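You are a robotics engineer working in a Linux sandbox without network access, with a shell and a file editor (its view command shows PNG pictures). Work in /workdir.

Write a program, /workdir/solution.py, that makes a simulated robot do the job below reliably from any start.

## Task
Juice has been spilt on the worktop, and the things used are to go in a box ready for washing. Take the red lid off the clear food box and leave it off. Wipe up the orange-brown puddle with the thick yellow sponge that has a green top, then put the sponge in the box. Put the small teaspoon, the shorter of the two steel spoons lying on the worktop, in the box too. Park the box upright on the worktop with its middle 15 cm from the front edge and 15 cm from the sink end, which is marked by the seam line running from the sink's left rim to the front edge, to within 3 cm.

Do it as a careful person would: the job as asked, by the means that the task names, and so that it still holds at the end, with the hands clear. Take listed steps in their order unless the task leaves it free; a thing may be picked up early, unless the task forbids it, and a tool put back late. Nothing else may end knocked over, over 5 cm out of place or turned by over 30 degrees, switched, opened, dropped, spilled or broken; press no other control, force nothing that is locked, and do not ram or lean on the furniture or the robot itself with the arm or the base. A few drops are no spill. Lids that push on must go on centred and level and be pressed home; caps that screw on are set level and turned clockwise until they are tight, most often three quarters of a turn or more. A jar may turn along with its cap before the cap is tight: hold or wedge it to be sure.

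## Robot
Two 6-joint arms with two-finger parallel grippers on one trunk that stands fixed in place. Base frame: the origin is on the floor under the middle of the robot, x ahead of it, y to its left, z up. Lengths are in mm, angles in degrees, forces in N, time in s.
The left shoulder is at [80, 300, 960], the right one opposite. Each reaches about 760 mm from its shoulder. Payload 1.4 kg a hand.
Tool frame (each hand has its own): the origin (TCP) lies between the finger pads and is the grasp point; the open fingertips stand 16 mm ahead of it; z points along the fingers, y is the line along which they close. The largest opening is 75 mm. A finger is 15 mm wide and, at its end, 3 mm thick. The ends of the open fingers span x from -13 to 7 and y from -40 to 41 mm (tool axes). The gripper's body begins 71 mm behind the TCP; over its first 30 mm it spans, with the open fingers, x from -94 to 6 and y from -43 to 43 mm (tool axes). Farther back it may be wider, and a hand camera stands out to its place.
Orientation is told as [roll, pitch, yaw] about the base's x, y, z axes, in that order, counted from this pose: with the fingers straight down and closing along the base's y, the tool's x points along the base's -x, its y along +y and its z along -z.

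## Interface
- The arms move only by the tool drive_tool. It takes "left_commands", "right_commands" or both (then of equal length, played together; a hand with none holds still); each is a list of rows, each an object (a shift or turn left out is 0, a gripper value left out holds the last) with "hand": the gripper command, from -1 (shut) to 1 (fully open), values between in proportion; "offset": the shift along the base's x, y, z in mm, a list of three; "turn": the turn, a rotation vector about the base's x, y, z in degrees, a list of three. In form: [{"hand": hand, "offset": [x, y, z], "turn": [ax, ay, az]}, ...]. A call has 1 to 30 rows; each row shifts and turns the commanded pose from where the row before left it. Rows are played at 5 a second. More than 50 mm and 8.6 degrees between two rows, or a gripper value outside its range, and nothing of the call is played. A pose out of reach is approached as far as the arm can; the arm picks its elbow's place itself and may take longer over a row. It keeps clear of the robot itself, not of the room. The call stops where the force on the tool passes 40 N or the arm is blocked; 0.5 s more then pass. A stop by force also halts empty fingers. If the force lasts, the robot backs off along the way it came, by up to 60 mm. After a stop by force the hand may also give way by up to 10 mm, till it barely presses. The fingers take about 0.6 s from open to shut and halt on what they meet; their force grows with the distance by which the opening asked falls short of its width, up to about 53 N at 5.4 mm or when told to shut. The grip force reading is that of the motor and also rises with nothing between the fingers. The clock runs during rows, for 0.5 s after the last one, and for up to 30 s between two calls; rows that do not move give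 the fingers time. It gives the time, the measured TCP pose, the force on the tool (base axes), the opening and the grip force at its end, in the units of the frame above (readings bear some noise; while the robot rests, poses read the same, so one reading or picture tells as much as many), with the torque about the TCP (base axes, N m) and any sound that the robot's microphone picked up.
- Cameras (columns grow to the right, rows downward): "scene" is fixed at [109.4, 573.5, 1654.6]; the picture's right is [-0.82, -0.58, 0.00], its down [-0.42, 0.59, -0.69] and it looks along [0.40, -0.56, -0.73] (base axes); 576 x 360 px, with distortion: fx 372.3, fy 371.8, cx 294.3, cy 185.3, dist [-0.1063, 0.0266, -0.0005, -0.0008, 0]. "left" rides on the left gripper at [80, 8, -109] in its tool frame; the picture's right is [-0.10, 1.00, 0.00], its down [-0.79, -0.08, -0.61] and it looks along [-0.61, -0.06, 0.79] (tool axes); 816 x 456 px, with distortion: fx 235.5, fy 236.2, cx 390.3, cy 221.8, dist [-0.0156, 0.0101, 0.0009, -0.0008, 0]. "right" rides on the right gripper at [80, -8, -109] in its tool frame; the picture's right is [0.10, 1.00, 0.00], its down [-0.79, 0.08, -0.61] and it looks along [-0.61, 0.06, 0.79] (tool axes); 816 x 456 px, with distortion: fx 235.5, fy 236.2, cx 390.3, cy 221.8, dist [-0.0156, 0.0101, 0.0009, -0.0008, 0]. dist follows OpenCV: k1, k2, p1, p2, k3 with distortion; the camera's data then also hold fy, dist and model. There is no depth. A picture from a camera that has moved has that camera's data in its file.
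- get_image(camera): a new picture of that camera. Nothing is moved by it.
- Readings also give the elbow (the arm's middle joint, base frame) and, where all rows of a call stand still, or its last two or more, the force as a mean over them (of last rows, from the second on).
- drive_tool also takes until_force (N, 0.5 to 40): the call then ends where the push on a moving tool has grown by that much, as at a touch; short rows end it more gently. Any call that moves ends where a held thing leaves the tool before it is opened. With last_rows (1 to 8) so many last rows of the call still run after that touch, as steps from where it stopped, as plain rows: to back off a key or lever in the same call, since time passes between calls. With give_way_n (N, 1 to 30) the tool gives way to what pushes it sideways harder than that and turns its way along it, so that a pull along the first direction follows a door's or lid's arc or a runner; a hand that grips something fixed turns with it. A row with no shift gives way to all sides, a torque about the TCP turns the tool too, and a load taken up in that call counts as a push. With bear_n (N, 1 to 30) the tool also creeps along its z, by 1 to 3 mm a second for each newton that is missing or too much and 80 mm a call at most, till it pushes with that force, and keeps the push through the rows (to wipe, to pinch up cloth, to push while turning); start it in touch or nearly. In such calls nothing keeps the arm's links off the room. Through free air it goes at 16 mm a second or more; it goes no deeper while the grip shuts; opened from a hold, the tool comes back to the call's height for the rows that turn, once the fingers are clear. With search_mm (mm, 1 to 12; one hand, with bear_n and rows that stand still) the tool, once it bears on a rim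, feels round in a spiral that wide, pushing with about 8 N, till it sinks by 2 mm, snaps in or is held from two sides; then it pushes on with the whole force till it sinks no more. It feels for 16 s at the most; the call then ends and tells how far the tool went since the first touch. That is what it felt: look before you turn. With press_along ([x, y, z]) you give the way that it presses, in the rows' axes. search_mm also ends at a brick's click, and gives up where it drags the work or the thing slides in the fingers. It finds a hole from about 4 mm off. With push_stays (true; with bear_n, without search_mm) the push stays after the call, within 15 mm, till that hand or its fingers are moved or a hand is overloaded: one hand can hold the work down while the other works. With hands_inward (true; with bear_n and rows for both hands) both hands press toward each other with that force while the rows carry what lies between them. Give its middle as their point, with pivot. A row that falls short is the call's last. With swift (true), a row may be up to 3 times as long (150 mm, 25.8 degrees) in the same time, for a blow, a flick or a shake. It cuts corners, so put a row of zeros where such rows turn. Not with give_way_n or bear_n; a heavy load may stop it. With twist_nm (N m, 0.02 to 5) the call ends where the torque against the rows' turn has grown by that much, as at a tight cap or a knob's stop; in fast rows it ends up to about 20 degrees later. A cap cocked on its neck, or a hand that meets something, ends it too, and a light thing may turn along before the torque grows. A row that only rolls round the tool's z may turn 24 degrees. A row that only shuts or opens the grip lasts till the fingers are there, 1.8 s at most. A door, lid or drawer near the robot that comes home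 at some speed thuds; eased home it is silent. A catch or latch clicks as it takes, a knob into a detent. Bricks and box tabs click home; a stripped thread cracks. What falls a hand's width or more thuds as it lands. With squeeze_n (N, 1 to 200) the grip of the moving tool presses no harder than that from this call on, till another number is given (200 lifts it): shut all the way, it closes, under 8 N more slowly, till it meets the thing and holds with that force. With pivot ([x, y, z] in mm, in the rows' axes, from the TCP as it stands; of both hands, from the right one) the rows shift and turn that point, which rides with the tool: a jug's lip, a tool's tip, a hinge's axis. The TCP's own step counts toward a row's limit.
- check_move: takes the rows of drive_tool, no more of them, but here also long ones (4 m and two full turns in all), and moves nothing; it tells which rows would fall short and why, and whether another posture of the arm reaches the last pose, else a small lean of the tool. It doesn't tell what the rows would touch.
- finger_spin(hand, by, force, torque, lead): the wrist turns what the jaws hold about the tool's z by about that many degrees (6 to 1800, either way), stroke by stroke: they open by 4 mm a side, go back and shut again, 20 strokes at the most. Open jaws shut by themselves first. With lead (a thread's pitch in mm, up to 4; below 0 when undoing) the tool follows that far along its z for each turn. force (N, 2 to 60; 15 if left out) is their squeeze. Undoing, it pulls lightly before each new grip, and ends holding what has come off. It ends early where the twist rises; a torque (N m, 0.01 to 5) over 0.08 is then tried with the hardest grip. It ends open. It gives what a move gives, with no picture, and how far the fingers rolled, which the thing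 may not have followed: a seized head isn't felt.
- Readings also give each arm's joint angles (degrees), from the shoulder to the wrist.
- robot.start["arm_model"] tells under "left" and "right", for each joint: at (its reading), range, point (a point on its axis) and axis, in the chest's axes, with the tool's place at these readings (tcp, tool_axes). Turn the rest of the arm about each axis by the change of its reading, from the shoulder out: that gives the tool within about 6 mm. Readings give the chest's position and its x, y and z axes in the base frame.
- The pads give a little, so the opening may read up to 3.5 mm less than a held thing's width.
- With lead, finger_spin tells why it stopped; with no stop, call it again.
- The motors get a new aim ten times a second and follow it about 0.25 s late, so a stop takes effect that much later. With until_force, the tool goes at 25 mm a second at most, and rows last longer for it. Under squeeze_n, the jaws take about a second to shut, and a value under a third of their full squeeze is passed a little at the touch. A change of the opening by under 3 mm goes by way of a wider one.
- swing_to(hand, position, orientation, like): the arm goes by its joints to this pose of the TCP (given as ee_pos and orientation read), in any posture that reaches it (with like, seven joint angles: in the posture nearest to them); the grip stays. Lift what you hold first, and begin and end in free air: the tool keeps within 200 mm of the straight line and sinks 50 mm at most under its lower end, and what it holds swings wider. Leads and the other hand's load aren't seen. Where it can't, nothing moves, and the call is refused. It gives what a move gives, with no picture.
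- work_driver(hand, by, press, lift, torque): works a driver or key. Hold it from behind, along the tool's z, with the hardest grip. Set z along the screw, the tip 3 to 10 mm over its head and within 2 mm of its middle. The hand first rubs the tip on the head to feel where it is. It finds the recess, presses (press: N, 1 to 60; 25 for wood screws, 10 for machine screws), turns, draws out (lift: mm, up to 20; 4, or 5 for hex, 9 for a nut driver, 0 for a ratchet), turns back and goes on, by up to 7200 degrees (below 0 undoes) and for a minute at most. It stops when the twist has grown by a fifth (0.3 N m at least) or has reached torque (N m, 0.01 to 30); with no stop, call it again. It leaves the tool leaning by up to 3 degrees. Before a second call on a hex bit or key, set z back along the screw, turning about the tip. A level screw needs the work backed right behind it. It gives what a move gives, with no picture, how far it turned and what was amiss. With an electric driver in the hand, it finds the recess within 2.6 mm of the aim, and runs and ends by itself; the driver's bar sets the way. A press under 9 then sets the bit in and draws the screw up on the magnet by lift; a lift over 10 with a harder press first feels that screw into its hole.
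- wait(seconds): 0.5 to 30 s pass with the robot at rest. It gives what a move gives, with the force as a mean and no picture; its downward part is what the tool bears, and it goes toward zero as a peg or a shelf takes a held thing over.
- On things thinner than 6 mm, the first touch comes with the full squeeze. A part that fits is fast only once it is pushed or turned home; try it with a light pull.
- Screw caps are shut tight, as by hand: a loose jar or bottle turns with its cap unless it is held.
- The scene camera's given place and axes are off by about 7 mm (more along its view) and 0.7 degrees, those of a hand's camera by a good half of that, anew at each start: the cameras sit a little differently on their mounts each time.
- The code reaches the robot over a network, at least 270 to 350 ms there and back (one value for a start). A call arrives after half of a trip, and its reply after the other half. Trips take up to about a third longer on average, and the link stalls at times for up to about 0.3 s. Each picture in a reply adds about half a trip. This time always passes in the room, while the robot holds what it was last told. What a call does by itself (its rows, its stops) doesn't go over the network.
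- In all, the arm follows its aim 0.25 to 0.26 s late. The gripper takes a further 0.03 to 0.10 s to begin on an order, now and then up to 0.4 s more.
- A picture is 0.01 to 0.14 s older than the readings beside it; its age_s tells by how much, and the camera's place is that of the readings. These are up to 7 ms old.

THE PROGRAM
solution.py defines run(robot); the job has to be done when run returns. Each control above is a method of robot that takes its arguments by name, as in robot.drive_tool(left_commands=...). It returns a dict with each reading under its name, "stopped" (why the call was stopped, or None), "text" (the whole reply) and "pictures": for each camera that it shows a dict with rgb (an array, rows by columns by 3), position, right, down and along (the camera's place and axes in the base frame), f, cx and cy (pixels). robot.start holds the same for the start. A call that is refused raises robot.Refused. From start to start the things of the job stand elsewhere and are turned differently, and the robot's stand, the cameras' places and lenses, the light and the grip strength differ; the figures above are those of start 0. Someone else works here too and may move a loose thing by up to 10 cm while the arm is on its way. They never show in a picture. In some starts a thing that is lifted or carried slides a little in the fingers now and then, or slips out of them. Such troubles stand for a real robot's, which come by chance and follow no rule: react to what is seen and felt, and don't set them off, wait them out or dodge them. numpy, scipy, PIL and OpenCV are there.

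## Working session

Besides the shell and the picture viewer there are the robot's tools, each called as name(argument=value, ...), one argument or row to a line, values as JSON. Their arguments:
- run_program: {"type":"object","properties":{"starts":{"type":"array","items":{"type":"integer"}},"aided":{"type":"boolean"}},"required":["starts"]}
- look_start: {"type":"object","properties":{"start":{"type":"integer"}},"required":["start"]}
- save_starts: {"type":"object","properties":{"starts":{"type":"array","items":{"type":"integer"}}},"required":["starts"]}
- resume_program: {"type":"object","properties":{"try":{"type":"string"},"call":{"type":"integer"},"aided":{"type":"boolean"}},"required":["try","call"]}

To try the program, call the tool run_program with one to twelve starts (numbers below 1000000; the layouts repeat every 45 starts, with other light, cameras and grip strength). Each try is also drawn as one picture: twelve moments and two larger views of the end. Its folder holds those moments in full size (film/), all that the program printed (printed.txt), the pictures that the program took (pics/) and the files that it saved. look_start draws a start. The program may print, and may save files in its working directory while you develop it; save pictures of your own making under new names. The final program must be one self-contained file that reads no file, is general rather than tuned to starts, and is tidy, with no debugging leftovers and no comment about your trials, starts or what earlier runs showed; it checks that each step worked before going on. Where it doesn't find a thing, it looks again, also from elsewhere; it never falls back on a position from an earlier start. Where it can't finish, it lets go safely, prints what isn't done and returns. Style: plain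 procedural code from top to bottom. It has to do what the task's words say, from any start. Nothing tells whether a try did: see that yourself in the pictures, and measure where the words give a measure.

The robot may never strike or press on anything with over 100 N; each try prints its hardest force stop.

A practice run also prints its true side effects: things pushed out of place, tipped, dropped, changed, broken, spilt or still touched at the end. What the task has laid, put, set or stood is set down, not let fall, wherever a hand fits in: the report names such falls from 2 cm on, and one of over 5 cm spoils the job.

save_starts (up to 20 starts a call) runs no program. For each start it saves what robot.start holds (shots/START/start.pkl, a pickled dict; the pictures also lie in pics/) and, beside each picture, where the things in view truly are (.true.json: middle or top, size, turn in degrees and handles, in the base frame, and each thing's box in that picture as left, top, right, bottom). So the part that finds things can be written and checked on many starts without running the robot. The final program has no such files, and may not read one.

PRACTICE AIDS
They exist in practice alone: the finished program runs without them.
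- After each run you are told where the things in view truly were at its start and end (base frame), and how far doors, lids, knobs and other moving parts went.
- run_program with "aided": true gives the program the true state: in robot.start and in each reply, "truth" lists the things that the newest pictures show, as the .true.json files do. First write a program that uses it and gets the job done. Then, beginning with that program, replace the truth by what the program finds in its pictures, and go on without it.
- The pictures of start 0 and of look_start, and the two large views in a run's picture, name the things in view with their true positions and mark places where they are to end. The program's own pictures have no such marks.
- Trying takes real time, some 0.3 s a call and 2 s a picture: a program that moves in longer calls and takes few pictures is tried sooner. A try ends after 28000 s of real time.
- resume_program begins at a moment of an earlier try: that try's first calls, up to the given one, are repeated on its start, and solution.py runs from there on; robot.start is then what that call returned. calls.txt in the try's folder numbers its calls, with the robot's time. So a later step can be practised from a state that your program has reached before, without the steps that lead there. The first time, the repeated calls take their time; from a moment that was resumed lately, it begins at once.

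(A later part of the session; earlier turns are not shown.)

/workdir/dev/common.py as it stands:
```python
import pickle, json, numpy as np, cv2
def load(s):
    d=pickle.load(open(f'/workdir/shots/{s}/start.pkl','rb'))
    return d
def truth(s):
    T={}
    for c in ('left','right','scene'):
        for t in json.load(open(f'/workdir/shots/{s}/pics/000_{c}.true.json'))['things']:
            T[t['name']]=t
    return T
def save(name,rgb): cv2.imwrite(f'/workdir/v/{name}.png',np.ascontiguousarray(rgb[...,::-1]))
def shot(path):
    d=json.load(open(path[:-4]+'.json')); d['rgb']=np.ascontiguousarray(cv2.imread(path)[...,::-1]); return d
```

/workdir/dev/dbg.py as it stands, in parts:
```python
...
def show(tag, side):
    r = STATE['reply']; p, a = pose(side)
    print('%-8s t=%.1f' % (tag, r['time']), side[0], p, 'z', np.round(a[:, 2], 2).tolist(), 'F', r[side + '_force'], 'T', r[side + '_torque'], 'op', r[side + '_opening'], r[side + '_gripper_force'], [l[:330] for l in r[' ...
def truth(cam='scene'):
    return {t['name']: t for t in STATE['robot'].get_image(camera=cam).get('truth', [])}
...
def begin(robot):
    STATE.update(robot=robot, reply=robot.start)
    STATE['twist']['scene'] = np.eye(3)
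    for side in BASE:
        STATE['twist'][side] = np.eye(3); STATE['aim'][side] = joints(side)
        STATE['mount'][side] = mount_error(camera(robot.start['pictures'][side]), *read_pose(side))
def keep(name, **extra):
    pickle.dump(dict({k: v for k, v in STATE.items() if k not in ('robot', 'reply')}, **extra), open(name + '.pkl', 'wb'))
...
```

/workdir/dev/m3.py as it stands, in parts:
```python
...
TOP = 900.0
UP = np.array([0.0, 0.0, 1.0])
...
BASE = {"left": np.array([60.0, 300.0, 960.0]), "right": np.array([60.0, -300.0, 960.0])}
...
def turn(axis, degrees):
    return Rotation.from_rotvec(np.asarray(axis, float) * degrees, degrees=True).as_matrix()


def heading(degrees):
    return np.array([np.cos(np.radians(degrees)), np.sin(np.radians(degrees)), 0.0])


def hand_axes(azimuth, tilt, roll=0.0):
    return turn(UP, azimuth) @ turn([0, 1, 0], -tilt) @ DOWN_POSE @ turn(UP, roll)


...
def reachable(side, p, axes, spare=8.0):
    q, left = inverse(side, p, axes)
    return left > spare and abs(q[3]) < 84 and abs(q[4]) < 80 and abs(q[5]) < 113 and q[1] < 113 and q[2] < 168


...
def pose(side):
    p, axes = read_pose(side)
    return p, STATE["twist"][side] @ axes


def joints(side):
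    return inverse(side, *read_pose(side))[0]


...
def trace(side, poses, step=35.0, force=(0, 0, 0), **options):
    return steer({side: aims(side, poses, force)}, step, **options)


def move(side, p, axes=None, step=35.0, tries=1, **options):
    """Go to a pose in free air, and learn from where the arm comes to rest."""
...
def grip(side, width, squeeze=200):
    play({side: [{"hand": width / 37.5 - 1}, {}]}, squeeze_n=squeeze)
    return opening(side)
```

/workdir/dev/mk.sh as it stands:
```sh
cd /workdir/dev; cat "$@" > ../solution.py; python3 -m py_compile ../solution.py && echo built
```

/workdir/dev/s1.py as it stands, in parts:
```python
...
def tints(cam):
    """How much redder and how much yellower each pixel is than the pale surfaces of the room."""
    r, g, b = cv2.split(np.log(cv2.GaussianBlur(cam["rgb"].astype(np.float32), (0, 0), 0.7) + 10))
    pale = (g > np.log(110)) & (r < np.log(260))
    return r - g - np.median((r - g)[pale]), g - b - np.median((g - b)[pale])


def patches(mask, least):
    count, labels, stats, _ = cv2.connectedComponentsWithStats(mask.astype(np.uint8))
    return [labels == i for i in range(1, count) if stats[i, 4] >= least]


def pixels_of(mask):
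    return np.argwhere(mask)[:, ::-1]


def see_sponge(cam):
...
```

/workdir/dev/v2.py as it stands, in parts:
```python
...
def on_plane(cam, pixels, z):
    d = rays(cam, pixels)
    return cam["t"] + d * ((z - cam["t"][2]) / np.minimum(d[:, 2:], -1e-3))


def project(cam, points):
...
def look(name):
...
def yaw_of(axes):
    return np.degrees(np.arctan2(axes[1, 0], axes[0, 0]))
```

run_program(
  starts=[0,20,13],
  aided=true,
)

```text
start 0: the program ran to its end; ended at 26 s after 23 calls; force stops 0; side effects: sponge was laid on the spill, not wiped over it; picture: runs/046_start0/film.png
truly, at the start (base frame, mm): food box middle [620.0, 50.0, 930.0], turned 0.0 degrees; sponge middle [670.0, -160.0, 916.0]; teaspoon middle [616.0, 291.0, 907.0], turned 78.0 degrees; worktop top [760.0, 520.0, 900.0], turned -90.0 degrees; scouring pad middle [530.0, 400.0, 905.0]; top kitchen drawer middle [622.0, 85.0, 777.0], slid to 0.0 (shut 0.0, open 475.0); lid middle [620.0, 50.0, 959.0], turned 0.0 degrees; mug middle [510.0, 684.0, 954.0], turned -90.0 degrees
truly, at the end (base frame, mm): food box middle [620.0, 50.0, 930.0], turned 0.0 degrees; sponge middle [588.0, -178.0, 916.0]; teaspoon middle [616.0, 291.0, 907.0], turned 78.0 degrees; worktop top [760.0, 520.0, 900.0], turned -90.0 degrees; lid middle [620.0, 50.0, 959.0], turned 0.0 degrees; scouring pad middle [530.0, 400.0, 905.0]; top kitchen drawer middle [622.0, 85.0, 777.0], slid to 0.0 (shut 0.0, open 475.0); dish brush middle [875.0, 0.0, 920.0], turned 82.0 degrees; slim teaspoon middle [831.0, -374.0, 826.0], turned 1.0 degrees; slim teaspoon middle [832.0, -383.0, 826.0], turned 12.0 degrees; patterned fork middle [839.0, -411.0, 833.0], turned 47.0 degrees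; patterned spoon middle [849.0, -410.0, 833.0], turned 60.0 degrees; small whisk middle [863.0, -428.0, 845.0], turned 84.0 degrees; mug middle [846.0, -399.0, 798.0], turned -162.0 degrees; small fork middle [866.0, -423.0, 830.0], turned 138.0 degrees; small fork middle [875.0, -422.0, 832.0], turned 155.0 degrees
truly, parts that move: top kitchen drawer slides from 0 (shut) to 475 (open) mm: 0 at the start, 0 to 0 on the way, 0 at the end; second kitchen drawer slides from 0 (shut) to 475 (open) mm: 0 at the start, 0 to 0 on the way, 0 at the end
sponge [ 658.8 -163.   918.8] 12.885958279955291 614.2204094296691 -69.94273910229197 1.0
45
above    t=9.2 r [ 618.  -152.8 1016.5] z [0.69, 0.16, -0.71] F [-10.3, -1.3, -3.9] T [-0.07, -0.03, -0.04] op 0.0 26.4 []
(array([ 664.5, -156.5,  921.6]), np.float64(124.02683222799948), np.float64(1.0))
above    t=12.2 r [ 662.6 -136.2  969.9] z [0.69, 0.16, -0.7] F [1.9, 0.5, 1.4] T [0.01, 0.05, -0.01] op 0.0 26.1 []
(array([ 667.8, -154.8,  918.8]), np.float64(126.10478744550262), np.float64(0.975))
press    t=14.8 r [ 662.8 -135.   937.4] z [0.68, 0.15, -0.72] F [2.3, 0.1, 2.8] T [-0.04, 0.04, 0.02] op 0.0 27.0 []
   TRUE [671.0, -159.0, 917.0] 122 934.0
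drag     t=17.7 r [ 638.1 -141.   937.6] z [0.69, 0.16, -0.71] F [9.5, 1.9, 2.0] T [0.05, 0.05, 0.06] op 0.0 26.4 []
   TRUE [650.0, -164.0, 916.0] 123 933.0
drag     t=20.5 r [ 608.  -147.9  937.6] z [0.69, 0.15, -0.71] F [6.7, 1.8, 0.9] T [0.0, 0.03, -0.03] op 0.0 27.3 []
   TRUE [620.0, -170.0, 916.0] 124 933.0
drag     t=23.2 r [ 577.7 -155.6  937.6] z [0.68, 0.16, -0.72] F [6.5, 2.0, 1.1] T [0.03, 0.01, -0.06] op 0.0 26.6 []
   TRUE [590.0, -178.0, 916.0] 124 933.0
   TRUE [588.0, -178.0, 916.0] 125 932.0

start 20: the program ran to its end; ended at 29 s after 24 calls; force stops 0; side effects: sponge was laid on the spill, not wiped over it; picture: runs/046_start20/film.png
truly, at the start (base frame, mm): food box middle [620.0, 50.0, 930.0], turned 0.0 degrees; sponge middle [822.0, -195.0, 916.0]; teaspoon middle [579.0, 302.0, 907.0], turned 3.0 degrees; worktop top [760.0, 520.0, 900.0], turned -90.0 degrees; scouring pad middle [530.0, 400.0, 905.0]; top kitchen drawer middle [622.0, 85.0, 777.0], slid to 0.0 (shut 0.0, open 475.0); lid middle [620.0, 50.0, 959.0], turned 0.0 degrees; mug middle [510.0, 684.0, 954.0], turned -90.0 degrees
truly, at the end (base frame, mm): food box middle [620.0, 50.0, 930.0], turned 0.0 degrees; sponge middle [735.0, -202.0, 916.0]; teaspoon middle [579.0, 302.0, 907.0], turned 3.0 degrees; worktop top [760.0, 520.0, 900.0], turned -90.0 degrees; lid middle [620.0, 50.0, 959.0], turned 0.0 degrees; scouring pad middle [530.0, 400.0, 905.0]; slim teaspoon middle [831.0, -374.0, 826.0], turned 1.0 degrees; dish brush middle [875.0, 0.0, 920.0], turned 82.0 degrees; slim teaspoon middle [832.0, -383.0, 826.0], turned 12.0 degrees; patterned fork middle [839.0, -411.0, 833.0], turned 47.0 degrees; patterned spoon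 middle [849.0, -410.0, 833.0], turned 60.0 degrees; small whisk middle [863.0, -428.0, 845.0], turned 84.0 degrees; long spoon middle [907.0, -396.0, 870.0], turned -158.0 degrees; small fork middle [866.0, -423.0, 830.0], turned 138.0 degrees; mug middle [846.0, -399.0, 798.0], turned -162.0 degrees; small fork middle [875.0, -422.0, 832.0], turned 155.0 degrees
truly, parts that move: top kitchen drawer slides from 0 (shut) to 475 (open) mm: 0 at the start, 0 to 0 on the way, 0 at the end
sponge [ 815.1 -196.3  915.6] 7.822473431752143 762.1696741364589 -2.7766287115296677 0.9310344827586207
70
above    t=10.7 r [ 761.2 -203.8 1008.2] z [0.93, 0.13, -0.33] F [-6.9, 0.5, -0.7] T [0.0, 0.0, -0.05] op 0.0 39.4 []
(array([ 823.3, -192.8,  920.6]), np.float64(8.257889101346302), np.float64(0.9361702127659575))
above    t=14.1 r [ 803.4 -192.3  957.3] z [0.93, 0.13, -0.35] F [-2.5, -1.6, 2.3] T [0.04, -0.12, -0.01] op 0.0 39.3 []
(array([ 821. , -189.2,  918.6]), np.float64(7.896235732050956), np.float64(0.8522727272727273))
press    t=17.1 r [ 806.8 -190.1  935.7] z [0.93, 0.13, -0.34] F [1.0, 0.8, 2.6] T [-0.01, 0.1, 0.0] op 0.0 39.4 []
   TRUE [826.0, -194.0, 916.0] 7 932.0
drag     t=20.0 r [ 779.4 -195.3  936.5] z [0.93, 0.12, -0.33] F [11.7, 2.0, 1.9] T [0.01, 0.04, 0.03] op 0.0 39.8 []
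   TRUE [800.0, -196.0, 917.0] 6 935.0
drag     t=22.9 r [ 748.4 -198.2  936.1] z [0.93, 0.12, -0.33] F [7.8, 0.5, 1.3] T [0.0, 0.01, -0.01] op 0.0 39.7 []
   TRUE [769.0, -199.0, 917.0] 6 935.0
drag     t=25.6 r [ 718.8 -201.5  936.2] z [0.93, 0.12, -0.33] F [11.9, 0.5, -1.4] T [0.04, -0.02, -0.02] op 0.0 39.9 []
   TRUE [738.0, -202.0, 917.0] 7 934.0
   TRUE [735.0, -202.0, 916.0] 8 932.0

start 13: the program ran to its end; ended at 24 s after 22 calls; force stops 0; side effects: sponge was laid on the spill, not wiped over it; picture: runs/046_start13/film.png
truly, at the start (base frame, mm): food box middle [520.0, 0.0, 930.0], turned 0.0 degrees; sponge middle [683.0, -222.0, 916.0]; teaspoon middle [628.0, 240.0, 907.0], turned 178.0 degrees; worktop top [660.0, 470.0, 900.0], turned -90.0 degrees; scouring pad middle [430.0, 350.0, 905.0]; mug middle [410.0, 634.0, 954.0], turned -90.0 degrees; lid middle [520.0, 0.0, 959.0], turned 0.0 degrees; plain spoon middle [656.0, 392.0, 905.0], turned -2.0 degrees; top kitchen drawer middle [522.0, 35.0, 777.0], slid to 0.0 (shut 0.0, open 475.0)
truly, at the end (base frame, mm): food box middle [520.0, 0.0, 930.0], turned 0.0 degrees; sponge middle [596.0, -228.0, 916.0]; teaspoon middle [628.0, 240.0, 907.0], turned 178.0 degrees; worktop top [660.0, 470.0, 900.0], turned -90.0 degrees; scouring pad middle [430.0, 350.0, 905.0]; lid middle [520.0, 0.0, 959.0], turned 0.0 degrees; dish brush middle [775.0, -50.0, 920.0], turned 82.0 degrees; slim teaspoon middle [731.0, -424.0, 826.0], turned 1.0 degrees; slim teaspoon middle [732.0, -433.0, 826.0], turned 12.0 degrees; patterned fork middle [739.0, -461.0, 833.0], turned 47.0 degrees; patterned spoon middle [749.0, -460.0, 833.0], turned 60.0 degrees; small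 whisk middle [763.0, -478.0, 845.0], turned 84.0 degrees; small fork middle [766.0, -473.0, 830.0], turned 138.0 degrees; long spoon middle [807.0, -446.0, 870.0], turned -158.0 degrees; mug middle [746.0, -449.0, 798.0], turned -162.0 degrees; small fork middle [775.0, -472.0, 832.0], turned 155.0 degrees
truly, parts that move: top kitchen drawer slides from 0 (shut) to 475 (open) mm: 0 at the start, 0 to 0 on the way, 0 at the end
sponge [ 687.3 -228.1  916.9] 6.540630125551861 631.3651610664988 80.20321090508645 1.0
45
above    t=7.8 r [ 655.9 -248.6 1014.2] z [0.7, 0.08, -0.71] F [-6.1, 0.2, -2.2] T [0.01, 0.02, -0.02] op 0.0 39.4 []
(array([ 683.8, -219. ,  918.3]), np.float64(96.11345242215424), np.float64(0.9572649572649573))
above    t=10.6 r [ 694.7 -235.   967.7] z [0.71, 0.09, -0.7] F [7.0, -0.4, 1.8] T [0.08, 0.1, 0.0] op 0.0 38.9 []
(array([ 682.7, -216.7,  917.3]), np.float64(96.39116305040764), np.float64(0.9292929292929293))
press    t=12.8 r [ 690.7 -234.5  937.4] z [0.7, 0.08, -0.71] F [-4.4, 0.3, 0.6] T [0.01, -0.08, -0.07] op 0.0 38.8 []
   TRUE [684.0, -222.0, 916.0] 96 933.0
drag     t=15.4 r [ 664.6 -237.7  938.4] z [0.71, 0.08, -0.7] F [6.5, 0.5, 1.7] T [0.01, -0.01, -0.08] op 0.0 39.4 []
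   TRUE [659.0, -222.0, 916.0] 95 932.0
drag     t=18.0 r [ 633.9 -241.9  938.7] z [0.71, 0.08, -0.7] F [8.6, 0.3, 1.4] T [0.03, 0.05, -0.02] op 0.0 39.1 []
   TRUE [629.0, -226.0, 916.0] 93 932.0
drag     t=20.6 r [ 602.8 -243.6  938.6] z [0.7, 0.08, -0.71] F [5.1, 0.5, 1.0] T [0.02, 0.03, -0.05] op 0.0 39.6 []
   TRUE [597.0, -227.0, 916.0] 93 932.0
   TRUE [596.0, -228.0, 916.0] 92 932.0
```

```bash
cd /workdir/dev; cat >> s1.py <<'E'


def see_puddle(cam, level=TOP):
    red, yellow = tints(cam)
    found = []
    for patch in patches(cv2.morphologyEx(((yellow > 0.17) & (red > 0.06) & (red > 0.22 * yellow) & (red < yellow)).astype(np.uint8), cv2.MORPH_OPEN, np.ones((3, 3), np.uint8)), 30):
        points = on_plane(cam, pixels_of(patch), level)
        found.append(points)
    return found
E
cat > e.py <<'E'


def post(side, azimuth, reach, z, tilt):
    return np.array([*(BASE[side] + reach * heading(azimuth))[:2], z]), hand_axes(azimuth, tilt)


def bearing(side, p):
    v = p - BASE[side]
    return np.degrees(np.arctan2(v[1], v[0])), np.hypot(v[0], v[1])


def sp():
    T = truth('right')
    if 'sponge' not in T: T = truth()
    if 'sponge' in T:
        k=np.array(T['sponge']['corners']); d=k[1]-k[0]; e=k[2]-k[1]
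        if np.linalg.norm(d[:2])<np.linalg.norm(e[:2]): d=e
        print('   TRUE', T['sponge']['centre'], round(np.degrees(np.arctan2(d[1],d[0]))%180), T['sponge']['top_z'])


def run(robot):
    begin(robot)
    home = np.array({t['name']: t for t in robot.start['truth']}['lid']['centre'], float)
    for side in BASE:
        p, axes = pose(side)
        if p[2] < 1000:
            move(side, [p[0], p[1], 1020], turn(np.cross(UP, heading(joints(side)[0])), -10) @ axes)
    move('right', *post('right', 18, 310, 1090, 22), step=45)
    cam = look('right')
    pud = min((p for p in see_puddle(cam) if len(p) > 200), key=lambda p: np.linalg.norm(p.mean(0)[:2] - home[:2] - [-80, -155]))
    print('puddle', pud.min(0) - home, pud.max(0) - home)
    c, B, score = see_sponge(cam)
    az, r = bearing('right', c); off = (yaw_of(B) - az + 90) % 180 - 90
    print('sponge', c, az, r, off, score)
    spot = turn(UP, az + off) @ [0, -20 * np.sin(np.radians(off)), 16]
    tilt = next((t for t in range(45, 76, 5) if reachable('right', c + spot - 15 * hand_axes(az, t, 90)[:, 2], hand_axes(az, t, 90), 6)), 75)
    A = hand_axes(az, tilt, 90); print(tilt)
    for back, rise in ((40, 70), (0, 20)):
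        move('right', c + spot - 15 * A[:, 2] - heading(az) * back + UP * rise, A, width=0, tries=2); show('above', 'right')
        f = see_sponge(look('right')); print(f and (f[0], yaw_of(f[1]), f[2]))
        if f and f[2] > 0.7: c = f[0]
    tip = c + spot - UP * 3
    trace('right', [(tip - 15 * A[:, 2], A)], 10, (0, 0, -2)); show('press', 'right'); sp()
    poses = [(tip - heading(az) * 60 * s - 15 * turn(UP, -np.sign(off) * 40 * s) @ A[:, 2], turn(UP, -np.sign(off) * 40 * s) @ A) for s in (0.25, 0.5, 0.75, 1)]
    trace('right', poses, 10, (0, 0, -2)); show('drag', 'right'); look('right'); sp()
    move('right', poses[-1][0] + UP * 60, poses[-1][1]); sp()
    move('right', *post('right', az, 400, 1070, 28), step=45, width=75)
    c, B, score = see_sponge(look('right'))
    for back, rise in ((45, 70), (12, 28), (0, 0)):
        az, r = bearing('right', c); yaw = az + (yaw_of(B) - az + 90) % 180 - 90
        A = hand_axes(yaw, 42)
        move('right', c + UP * (9 + rise) - heading(yaw) * back, A, tries=2, step=35 if rise else 12); show('above', 'right')
        f = see_sponge(look('right')); print(f and (f[0], yaw_of(f[1]), f[2]))
        if f and f[2] > 0.7 and rise: c, B = f[:2]
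    sp(); grip('right', 34); show('grip', 'right'); look('right'); sp()
    z = c[2] + 9
    move('right', pose('right')[0] + UP * 50, A); show('lift', 'right'); look('right'); sp()
    keep('s', z=z, pud=pud)
    mid = (pud.min(0) + pud.max(0)) / 2
    A = hand_axes(0, 42)
    move('right', [mid[0] + 70, mid[1], z + 50], A); look('right')
    trace('right', [([mid[0] + 70, mid[1], z], A)], 12, (0, 0, -3)); show('down', 'right'); look('right'); sp()
    trace('right', [([mid[0] + d, mid[1], z], A) for d in (35, 0, -35, -70)], 15, (0, 0, -3)); show('wiped', 'right'); look('right'); sp()
    move('right', [mid[0] - 90, mid[1], z + 150], hand_axes(0, 25)); show('up', 'right'); look('right'); look('scene'); sp()
E
sh mk.sh m3.py v2.py s1.py dbg.py e.py
```

```text
built
```

run_program(
  starts=[0,13],
  aided=true,
)

```text
start 0: the program ran to its end; ended at 57 s after 46 calls; force stops 0; side effects: sponge is still touched; picture: runs/047_start0/film.png
truly, at the start (base frame, mm): food box middle [620.0, 50.0, 930.0], turned 0.0 degrees; sponge middle [670.0, -160.0, 916.0]; teaspoon middle [616.0, 291.0, 907.0], turned 78.0 degrees; worktop top [760.0, 520.0, 900.0], turned -90.0 degrees; scouring pad middle [530.0, 400.0, 905.0]; top kitchen drawer middle [622.0, 85.0, 777.0], slid to 0.0 (shut 0.0, open 475.0); lid middle [620.0, 50.0, 959.0], turned 0.0 degrees; mug middle [510.0, 684.0, 954.0], turned -90.0 degrees
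truly, at the end (base frame, mm): food box middle [620.0, 50.0, 930.0], turned 0.0 degrees; sponge middle [452.0, -99.0, 1050.0]; teaspoon middle [616.0, 291.0, 907.0], turned 78.0 degrees; worktop top [760.0, 520.0, 900.0], turned -90.0 degrees; lid middle [620.0, 50.0, 959.0], turned 0.0 degrees; scouring pad middle [530.0, 400.0, 905.0]; top kitchen drawer middle [622.0, 85.0, 777.0], slid to 0.0 (shut 0.0, open 475.0); mug middle [510.0, 684.0, 954.0], turned -90.0 degrees
truly, parts that move: top kitchen drawer slides from 0 (shut) to 475 (open) mm: 0 at the start, 0 to 0 on the way, 0 at the end; second kitchen drawer slides from 0 (shut) to 475 (open) mm: 0 at the start, 0 to 0 on the way, 0 at the end
 r [ 628.3 -164.4 1019.5] z [0.7, 0.15, -0.7] F [2.1, 0.5, 0.7] T [-0.05, 0.05, -0.03] op 0.0 26.7 []
(array([ 663.9, -155.7,  921.6]), np.float64(122.91599973044926), np.float64(1.0))
above    t=13.6 r [ 669.8 -147.8  969.6] z [0.69, 0.16, -0.7] F [-9.8, -1.9, -2.4] T [-0.02, 0.04, 0.05] op 0.0 27.0 []
(array([ 666.6, -155.6,  918.5]), np.float64(124.72585566523392), np.float64(0.9693877551020408))
press    t=16.1 r [ 672.  -148.4  936.6] z [0.68, 0.15, -0.72] F [-6.6, 0.1, 1.3] T [-0.09, 0.05, -0.03] op 0.0 27.1 []
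   TRUE [671.0, -159.0, 917.0] 122 935.0
drag     t=19.9 r [ 622.7 -166.7  942.4] z [0.44, 0.56, -0.7] F [-5.7, 0.5, 1.7] T [0.0, -0.02, -0.08] op 0.0 26.4 []
   TRUE [630.0, -169.0, 916.0] 157 933.0
   TRUE [629.0, -170.0, 916.0] 159 932.0
above    t=29.6 r [ 578.5 -157.1  999. ] z [0.62, -0.25, -0.74] F [-3.1, -0.9, -3.0] T [0.1, -0.01, 0.03] op 74.9 0.1 []
(array([ 622.4, -171.8,  916.6]), np.float64(158.68862538150296), np.float64(0.9803921568627451))
above    t=32.5 r [ 613.3 -166.5  956.5] z [0.63, -0.24, -0.74] F [0.7, -0.3, 2.0] T [0.02, 0.05, 0.07] op 74.9 0.0 []
(array([ 626.8, -174. ,  913. ]), np.float64(160.0317192600288), np.float64(0.8613861386138614))
above    t=34.9 r [ 627.6 -174.3  922.3] z [0.63, -0.23, -0.74] F [-7.5, -1.7, -0.5] T [-0.02, -0.05, -0.08] op 74.9 0.0 []
(array([ 622. , -173.3,  915.3]), np.float64(157.57591533160434), np.float64(0.8588235294117647))
   TRUE [629.0, -170.0, 916.0] 159 932.0
      !! t=37.6 ['right'] stopped in row 2 (right hand): the held thing left the tool; the commanded pose is now the measured one
grip     t=37.6 r [ 630.5 -172.9  925.8] z [0.64, -0.23, -0.73] F [-8.7, -2.3, -0.7] T [0.08, -0.07, -0.02] op 38.4 5.6 ['stopped in row 2 (right hand): the held thing left the tool; the commanded pose is now the measured one']
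   TRUE [632.0, -170.0, 918.0] 159 936.0
lift     t=40.5 r [ 628.6 -174.8  965.4] z [0.62, -0.22, -0.75] F [2.2, 1.4, 0.2] T [-0.04, -0.04, -0.05] op 32.8 7.8 []
   TRUE [628.0, -171.0, 953.0] 160 973.0
down     t=47.0 r [ 605.2 -106.2  924.2] z [0.66, 0.0, -0.75] F [-1.8, -1.6, 2.9] T [0.01, -0.08, 0.01] op 38.4 6.0 []
   TRUE [605.0, -102.0, 917.0] 0 935.0
wiped    t=52.1 r [ 473.5 -105.   925. ] z [0.68, -0.0, -0.73] F [1.2, -0.7, -0.2] T [0.08, -0.09, 0.0] op 34.8 6.6 []
   TRUE [477.0, -102.0, 918.0] 179 936.0
up       t=55.5 r [ 455.  -104.  1061.5] z [0.44, 0.01, -0.9] F [3.9, 2.2, 2.2] T [-0.07, 0.03, 0.01] op 34.8 6.8 []
   TRUE [452.0, -99.0, 1050.0] 177 1077.0

start 13: the program ran to its end; ended at 57 s after 45 calls; force stops 0; side effects: sponge was laid on the spill, not wiped over it; picture: runs/047_start13/film.png
truly, at the start (base frame, mm): food box middle [520.0, 0.0, 930.0], turned 0.0 degrees; sponge middle [683.0, -222.0, 916.0]; teaspoon middle [628.0, 240.0, 907.0], turned 178.0 degrees; worktop top [660.0, 470.0, 900.0], turned -90.0 degrees; scouring pad middle [430.0, 350.0, 905.0]; mug middle [410.0, 634.0, 954.0], turned -90.0 degrees; lid middle [520.0, 0.0, 959.0], turned 0.0 degrees; plain spoon middle [656.0, 392.0, 905.0], turned -2.0 degrees; top kitchen drawer middle [522.0, 35.0, 777.0], slid to 0.0 (shut 0.0, open 475.0)
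truly, at the end (base frame, mm): food box middle [520.0, 0.0, 930.0], turned 0.0 degrees; sponge middle [634.0, -224.0, 933.0]; teaspoon middle [628.0, 240.0, 907.0], turned 178.0 degrees; worktop top [660.0, 470.0, 900.0], turned -90.0 degrees; scouring pad middle [430.0, 350.0, 905.0]; lid middle [520.0, 0.0, 959.0], turned 0.0 degrees; mug middle [410.0, 634.0, 954.0], turned -90.0 degrees; top kitchen drawer middle [522.0, 35.0, 777.0], slid to 0.0 (shut 0.0, open 475.0); plain spoon middle [656.0, 392.0, 905.0], turned -2.0 degrees
truly, parts that move: top kitchen drawer slides from 0 (shut) to 475 (open) mm: 0 at the start, 0 to 0 on the way, 0 at the end; second kitchen drawer slides from 0 (shut) to 475 (open) mm: 0 at the start, 0 to 0 on the way, 0 at the end
puddle [-114.9 -198.2  -59. ] [ -37.9 -106.1  -59. ]
sponge [ 702.2 -244.5  917.3] 4.939617227120738 644.6043327099762 -8.385766468715701 1.0
45
above    t=8.0 r [ 653.6 -246.2 1016.5] z [0.71, 0.06, -0.7] F [-4.0, 0.3, -0.1] T [-0.05, 0.05, 0.04] op 0.0 39.4 []
(array([ 684.8, -219.3,  918. ]), np.float64(96.94116220872027), np.float64(0.9512195121951219))
above    t=10.9 r [ 675.7 -217.8  960.6] z [0.7, 0.06, -0.71] F [7.8, 0.1, 1.0] T [0.03, 0.03, 0.01] op 0.0 38.9 []
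(array([ 683.2, -216.2,  917.3]), np.float64(97.70014073160934), np.float64(0.8295454545454546))
press    t=13.2 r [ 671.3 -216.8  936.7] z [0.7, 0.05, -0.72] F [7.8, -0.3, 2.9] T [0.02, 0.1, 0.04] op 0.0 39.2 []
   TRUE [683.0, -222.0, 916.0] 95 933.0
drag     t=16.8 r [ 616.4 -229.5  937.8] z [0.5, 0.49, -0.71] F [-13.5, 1.6, -0.6] T [-0.07, -0.07, -0.11] op 0.0 39.3 []
   TRUE [642.0, -222.0, 933.0] 106 969.0
   TRUE [635.0, -224.0, 933.0] 111 965.0
above    t=26.4 r [ 508.9 -227.9 1015.4] z [0.3, -0.4, -0.86] F [-4.0, -2.2, -1.7] T [0.06, 0.02, 0.04] op 74.4 0.1 []
(array([ 661.7, -212. ,  917. ]), np.float64(168.01294969664198), np.float64(0.5645161290322581))
above    t=29.5 r [ 543.  -234.1  968.9] z [0.27, -0.56, -0.78] F [-3.5, -1.7, -1.7] T [0.03, 0.04, 0.02] op 74.4 0.1 []
(array([ 583.4, -207.2,  954.1]), np.float64(66.17414909576242), np.float64(0.7126436781609196))
above    t=37.0 r [ 581.3 -207.2  964.7] z [0.27, 0.61, -0.74] F [4.5, 1.7, 0.3] T [-0.07, 0.1, -0.06] op 74.4 0.1 []
None
   TRUE [640.0, -222.0, 934.0] 109 968.0
grip     t=39.4 r [ 581.3 -207.1  966.7] z [0.24, 0.61, -0.76] F [-0.2, 0.9, -0.9] T [-0.01, -0.02, -0.01] op 34.2 0.1 []
   TRUE [634.0, -224.0, 933.0] 109 965.0
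lift     t=41.8 r [ 571.1 -207.4 1021.7] z [0.3, 0.61, -0.73] F [-1.0, 0.6, -0.1] T [-0.02, -0.09, -0.04] op 34.2 0.1 []
   TRUE [634.0, -224.0, 933.0] 109 965.0
down     t=48.6 r [ 502.7 -155.7  952.6] z [0.63, -0.02, -0.77] F [-1.2, -1.3, 1.5] T [0.01, 0.01, 0.01] op 34.2 0.1 []
   TRUE [634.0, -224.0, 933.0] 109 965.0
wiped    t=52.8 r [ 365.  -155.1  958.9] z [0.65, -0.01, -0.76] F [3.0, 1.4, 1.5] T [0.0, -0.03, 0.08] op 34.2 0.0 []
   TRUE [634.0, -224.0, 933.0] 109 965.0
up       t=55.8 r [ 356.1 -149.1 1112.6] z [0.45, -0.0, -0.89] F [-4.9, -2.9, -5.1] T [0.01, -0.1, 0.0] op 34.2 0.1 []
   TRUE [634.0, -224.0, 933.0] 109 965.0
```

```bash
cd /workdir/dev; python3 - <<'E'
import cv2,glob,numpy as np
fs=[f for f in sorted(glob.glob(f'/workdir/runs/047_start0/pics/*right.png')) if '/000' not in f][-9:]
ims=[]
for f in fs:
    im=cv2.imread(f)[::-1,::-1][100:456,170:690].copy(); cv2.putText(im,f[-13:-4],(3,14),0,.5,(255,0,0),1); ims.append(im)
cv2.imwrite('/workdir/v/a.png',np.vstack([np.hstack(ims[i:i+3]) for i in (0,3,6)]))
fs=[f for f in sorted(glob.glob(f'/workdir/runs/047_start13/pics/*right.png')) if '/000' not in f][:1]
cv2.imwrite('/workdir/v/b.png',cv2.imread(fs[0])[::-1,::-1])
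E
```

```text
(no output)
```

View /workdir/v/a.png

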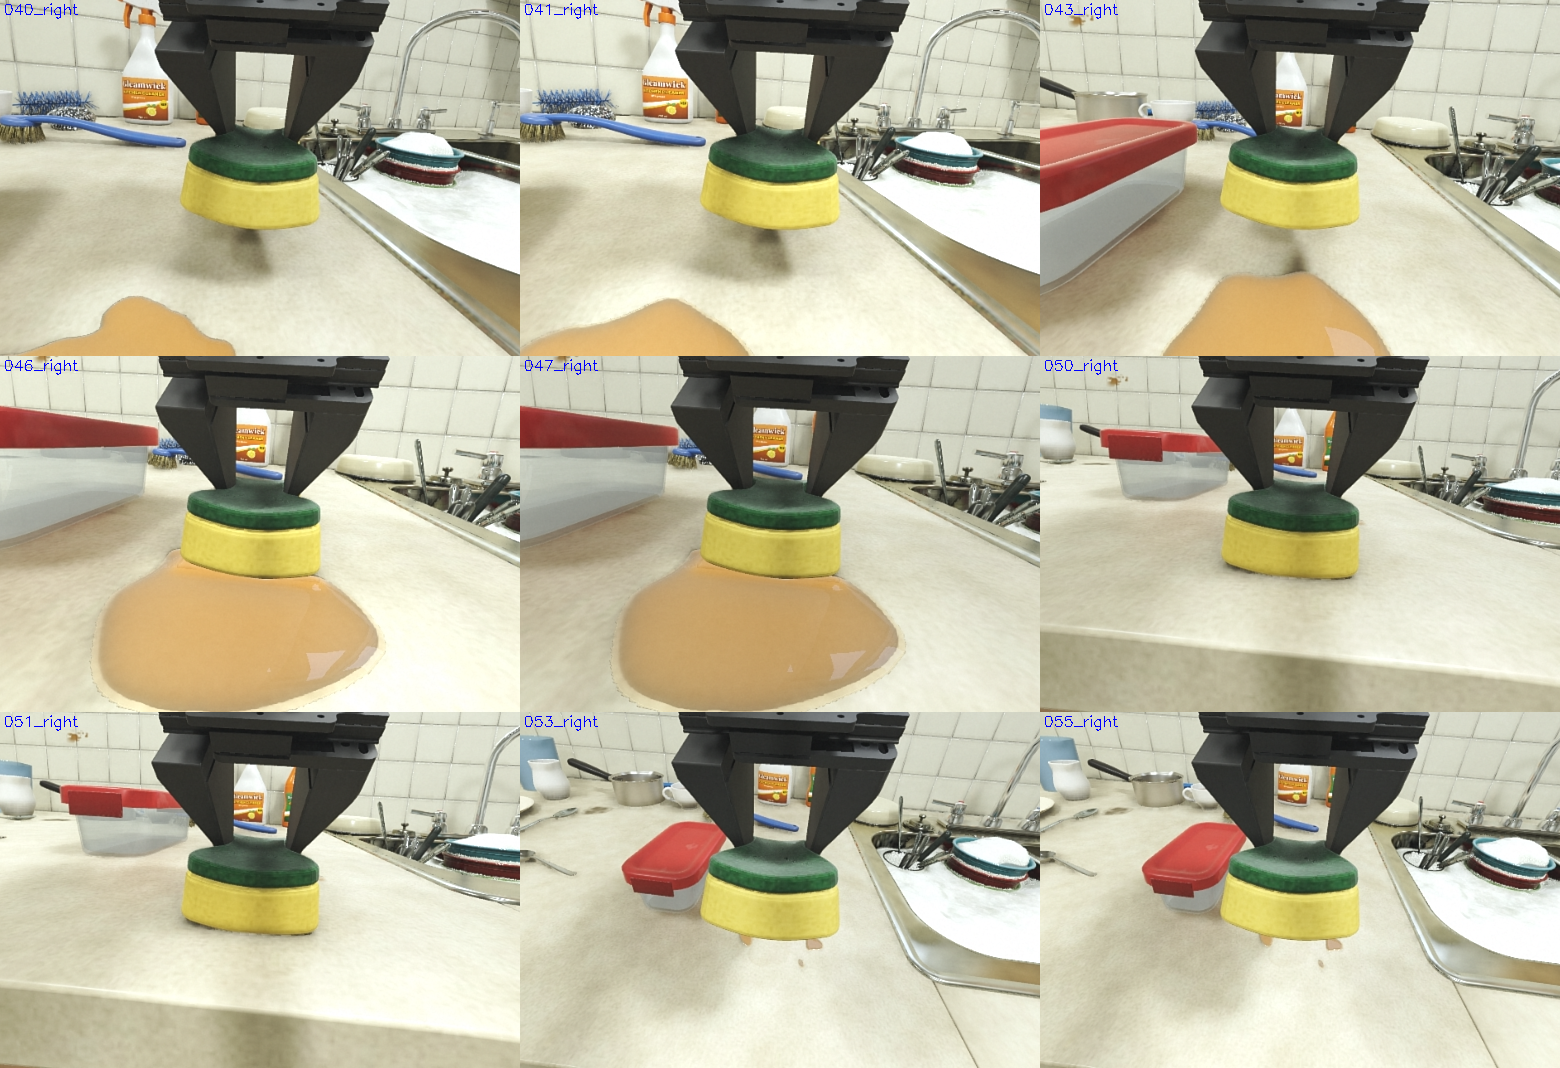

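View /workdir/v/b.png

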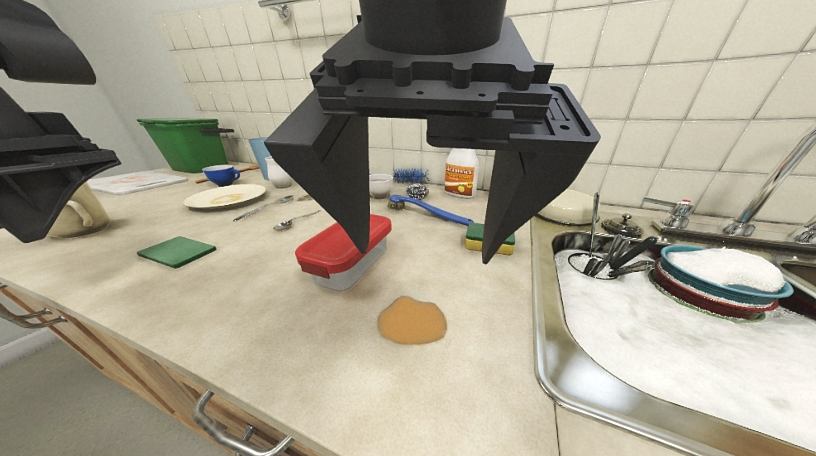

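```bash
cd /workdir/dev; cat > t18.py <<'E'
exec(open('m3.py').read()); exec(open('v2.py').read()); exec(open('s1.py').read())
from common import *
np.set_printoptions(precision=1,suppress=True,linewidth=200)
rows=[]
for s in (0,3,5,8,20,35):
    cams=pickle.load(open(f'/workdir/runs/044_start{s}/cams.pkl','rb'))
    T=truth(s); b=np.array(T['food box']['centre'],float)
    row=[]
    for i in (3,4,5,6):
        cam=cams[i]
        X,Y=np.meshgrid(np.arange(270,-160,-1.)+b[0],np.arange(460,40,-1.)+b[1],indexing='ij')
        px=project(cam,np.c_[X.ravel(),Y.ravel(),np.full(X.size,904)]).astype(np.float32).reshape(*X.shape,2)
        row.append(cv2.remap(cam['rgb'],px[...,0],px[...,1],cv2.INTER_LINEAR))
    rows.append(np.hstack(row))
save('a',np.vstack(rows[:3])); save('b',np.vstack(rows[3:]))
for s in range(45):
    T=truth(s); t=T['teaspoon']; c=np.array(t['centre'],float); b=np.array(T['food box']['centre'],float)
    v=c-BASE['left']; az=np.degrees(np.arctan2(v[1],v[0])); h=np.array(t['handles'][0])
    print(s,b[:2],(c-b)[:2],t['yaw'],'L %.0f az %.0f off %.0f'%(np.hypot(*v[:2]),az,(t['yaw']-az+180)%360-180), (h-c)[:2], t['tilt'],c[2])
E
python3 t18.py
```

```text
0 [620.  50.] [ -4. 241.] 78.0 L 556 az -1 off 79 [ -4. -19.] 0 907.0
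1 [570.  50.] [ 80. 266.] 122.0 L 590 az 2 off 120 [ 10. -16.] 0 907.0
2 [570.  50.] [122. 113.] -21.0 L 647 az -12 off -9 [-18.   7.] 0 907.0
3 [570.  50.] [122. 199.] -3.0 L 634 az -5 off 2 [-19.   1.] 0 907.0
4 [570. 100.] [-25. 152.] 81.0 L 487 az -6 off 87 [ -3. -19.] 0 907.0
5 [520.   0.] [144. 199.] -90.0 L 612 az -9 off -81 [ 0. 19.] 0 907.0
6 [570.   0.] [118. 148.] 72.0 L 646 az -14 off 86 [ -6. -19.] 0 907.0
7 [520.   0.] [158. 160.] -77.0 L 634 az -13 off -64 [-4. 19.] 0 907.0
8 [620. 100.] [109. 144.] 109.0 L 671 az -5 off 114 [  6. -18.] 0 907.0
9 [520.   0.] [ 95. 189.] 46.0 L 566 az -11 off 57 [-13. -14.] 0 907.0
10 [520. 100.] [174. 127.] -19.0 L 638 az -7 off -12 [-18.   6.] 0 907.0
11 [570.   0.] [108. 170.] -165.0 L 632 az -12 off -153 [19.  5.] 0 907.0
12 [520.   0.] [165. 124.] -12.0 L 649 az -16 off 4 [-19.   4.] 0 907.0
13 [520.   0.] [108. 240.] 178.0 L 571 az -6 off -176 [19. -1.] 0 907.0
14 [520.   0.] [  3. 135.] -163.0 L 492 az -20 off -143 [19.  6.] 0 907.0
15 [520.  50.] [164. 110.] 0.0 L 640 az -13 off 13 [-19.   0.] 0 907.0
16 [570.   0.] [ 15. 224.] -147.0 L 530 az -8 off -139 [16. 11.] 0 907.0
17 [620.   0.] [ 32. 223.] 146.0 L 597 az -7 off 153 [ 16. -11.] 0 907.0
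18 [570.   0.] [-11. 208.] -68.0 L 507 az -10 off -58 [-7. 18.] 0 907.0
19 [570.  50.] [ -1. 235.] -155.0 L 509 az -2 off -153 [18.  8.] 0 907.0
20 [620.  50.] [-41. 252.] 3.0 L 519 az 0 off 3 [-19.  -1.] 0 907.0
21 [570.   0.] [ 75. 173.] 126.0 L 599 az -12 off 138 [ 11. -16.] 0 907.0
22 [570.   0.] [-36. 207.] 70.0 L 483 az -11 off 81 [ -7. -18.] 0 907.0
23 [570.  50.] [135. 224.] 50.0 L 646 az -2 off 52 [-12. -15.] 0 907.0
24 [620.  50.] [ 63. 223.] -115.0 L 624 az -2 off -113 [ 8. 18.] 0 907.0
25 [570.   0.] [123. 136.] -46.0 L 654 az -15 off -31 [-14.  14.] 0 907.0
26 [520. 100.] [ 98. 239.] -79.0 L 559 az 4 off -83 [-4. 19.] 0 907.0
27 [570.   0.] [ 12. 183.] -59.0 L 535 az -13 off -46 [-10.  16.] 0 907.0
28 [620. 100.] [-10.  91.] -164.0 L 561 az -11 off -153 [19.  5.] 0 907.0
29 [570.  50.] [-62. 217.] 29.0 L 449 az -4 off 33 [-17.  -9.] 0 907.0
30 [520. 100.] [ -3. 184.] 13.0 L 457 az -2 off 15 [-19.  -4.] 0 907.0
31 [570.  50.] [106. 203.] -75.0 L 618 az -4 off -71 [-5. 19.] 0 907.0
32 [520.   0.] [-101.  145.] -9.0 L 391 az -23 off 14 [-19.   3.] 0 907.0
33 [570.  50.] [108. 159.] -73.0 L 625 az -8 off -65 [-6. 19.] 0 907.0
34 [520.  50.] [121. 222.] -41.0 L 582 az -3 off -38 [-15.  13.] 0 907.0
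35 [520. 100.] [ -9. 110.] -165.0 L 460 az -11 off -154 [19.  5.] 0 907.0
36 [520. 100.] [ 34. 150.] 89.0 L 497 az -6 off 95 [  0. -19.] 0 907.0
37 [620.   0.] [137. 166.] 24.0 L 710 az -11 off 35 [-18.  -8.] 0 907.0
38 [520.  50.] [110. 122.] -15.0 L 584 az -13 off -2 [-19.   5.] 0 907.0
39 [570. 100.] [-75. 142.] -130.0 L 439 az -8 off -122 [12. 15.] 0 907.0
40 [570.  50.] [-23. 196.] 105.0 L 490 az -6 off 111 [  5. -19.] 0 907.0
41 [570.  50.] [-71. 114.] 175.0 L 460 az -17 off -168 [19. -2.] 0 907.0
42 [520. 100.] [116. 178.] 141.0 L 576 az -2 off 143 [ 15. -12.] 0 907.0
43 [520.  50.] [-68. 106.] -31.0 L 418 az -20 off -11 [-17.  10.] 0 907.0
44 [570.  50.] [ 37. 148.] 28.0 L 556 az -11 off 39 [-17.  -9.] 0 907.0
```

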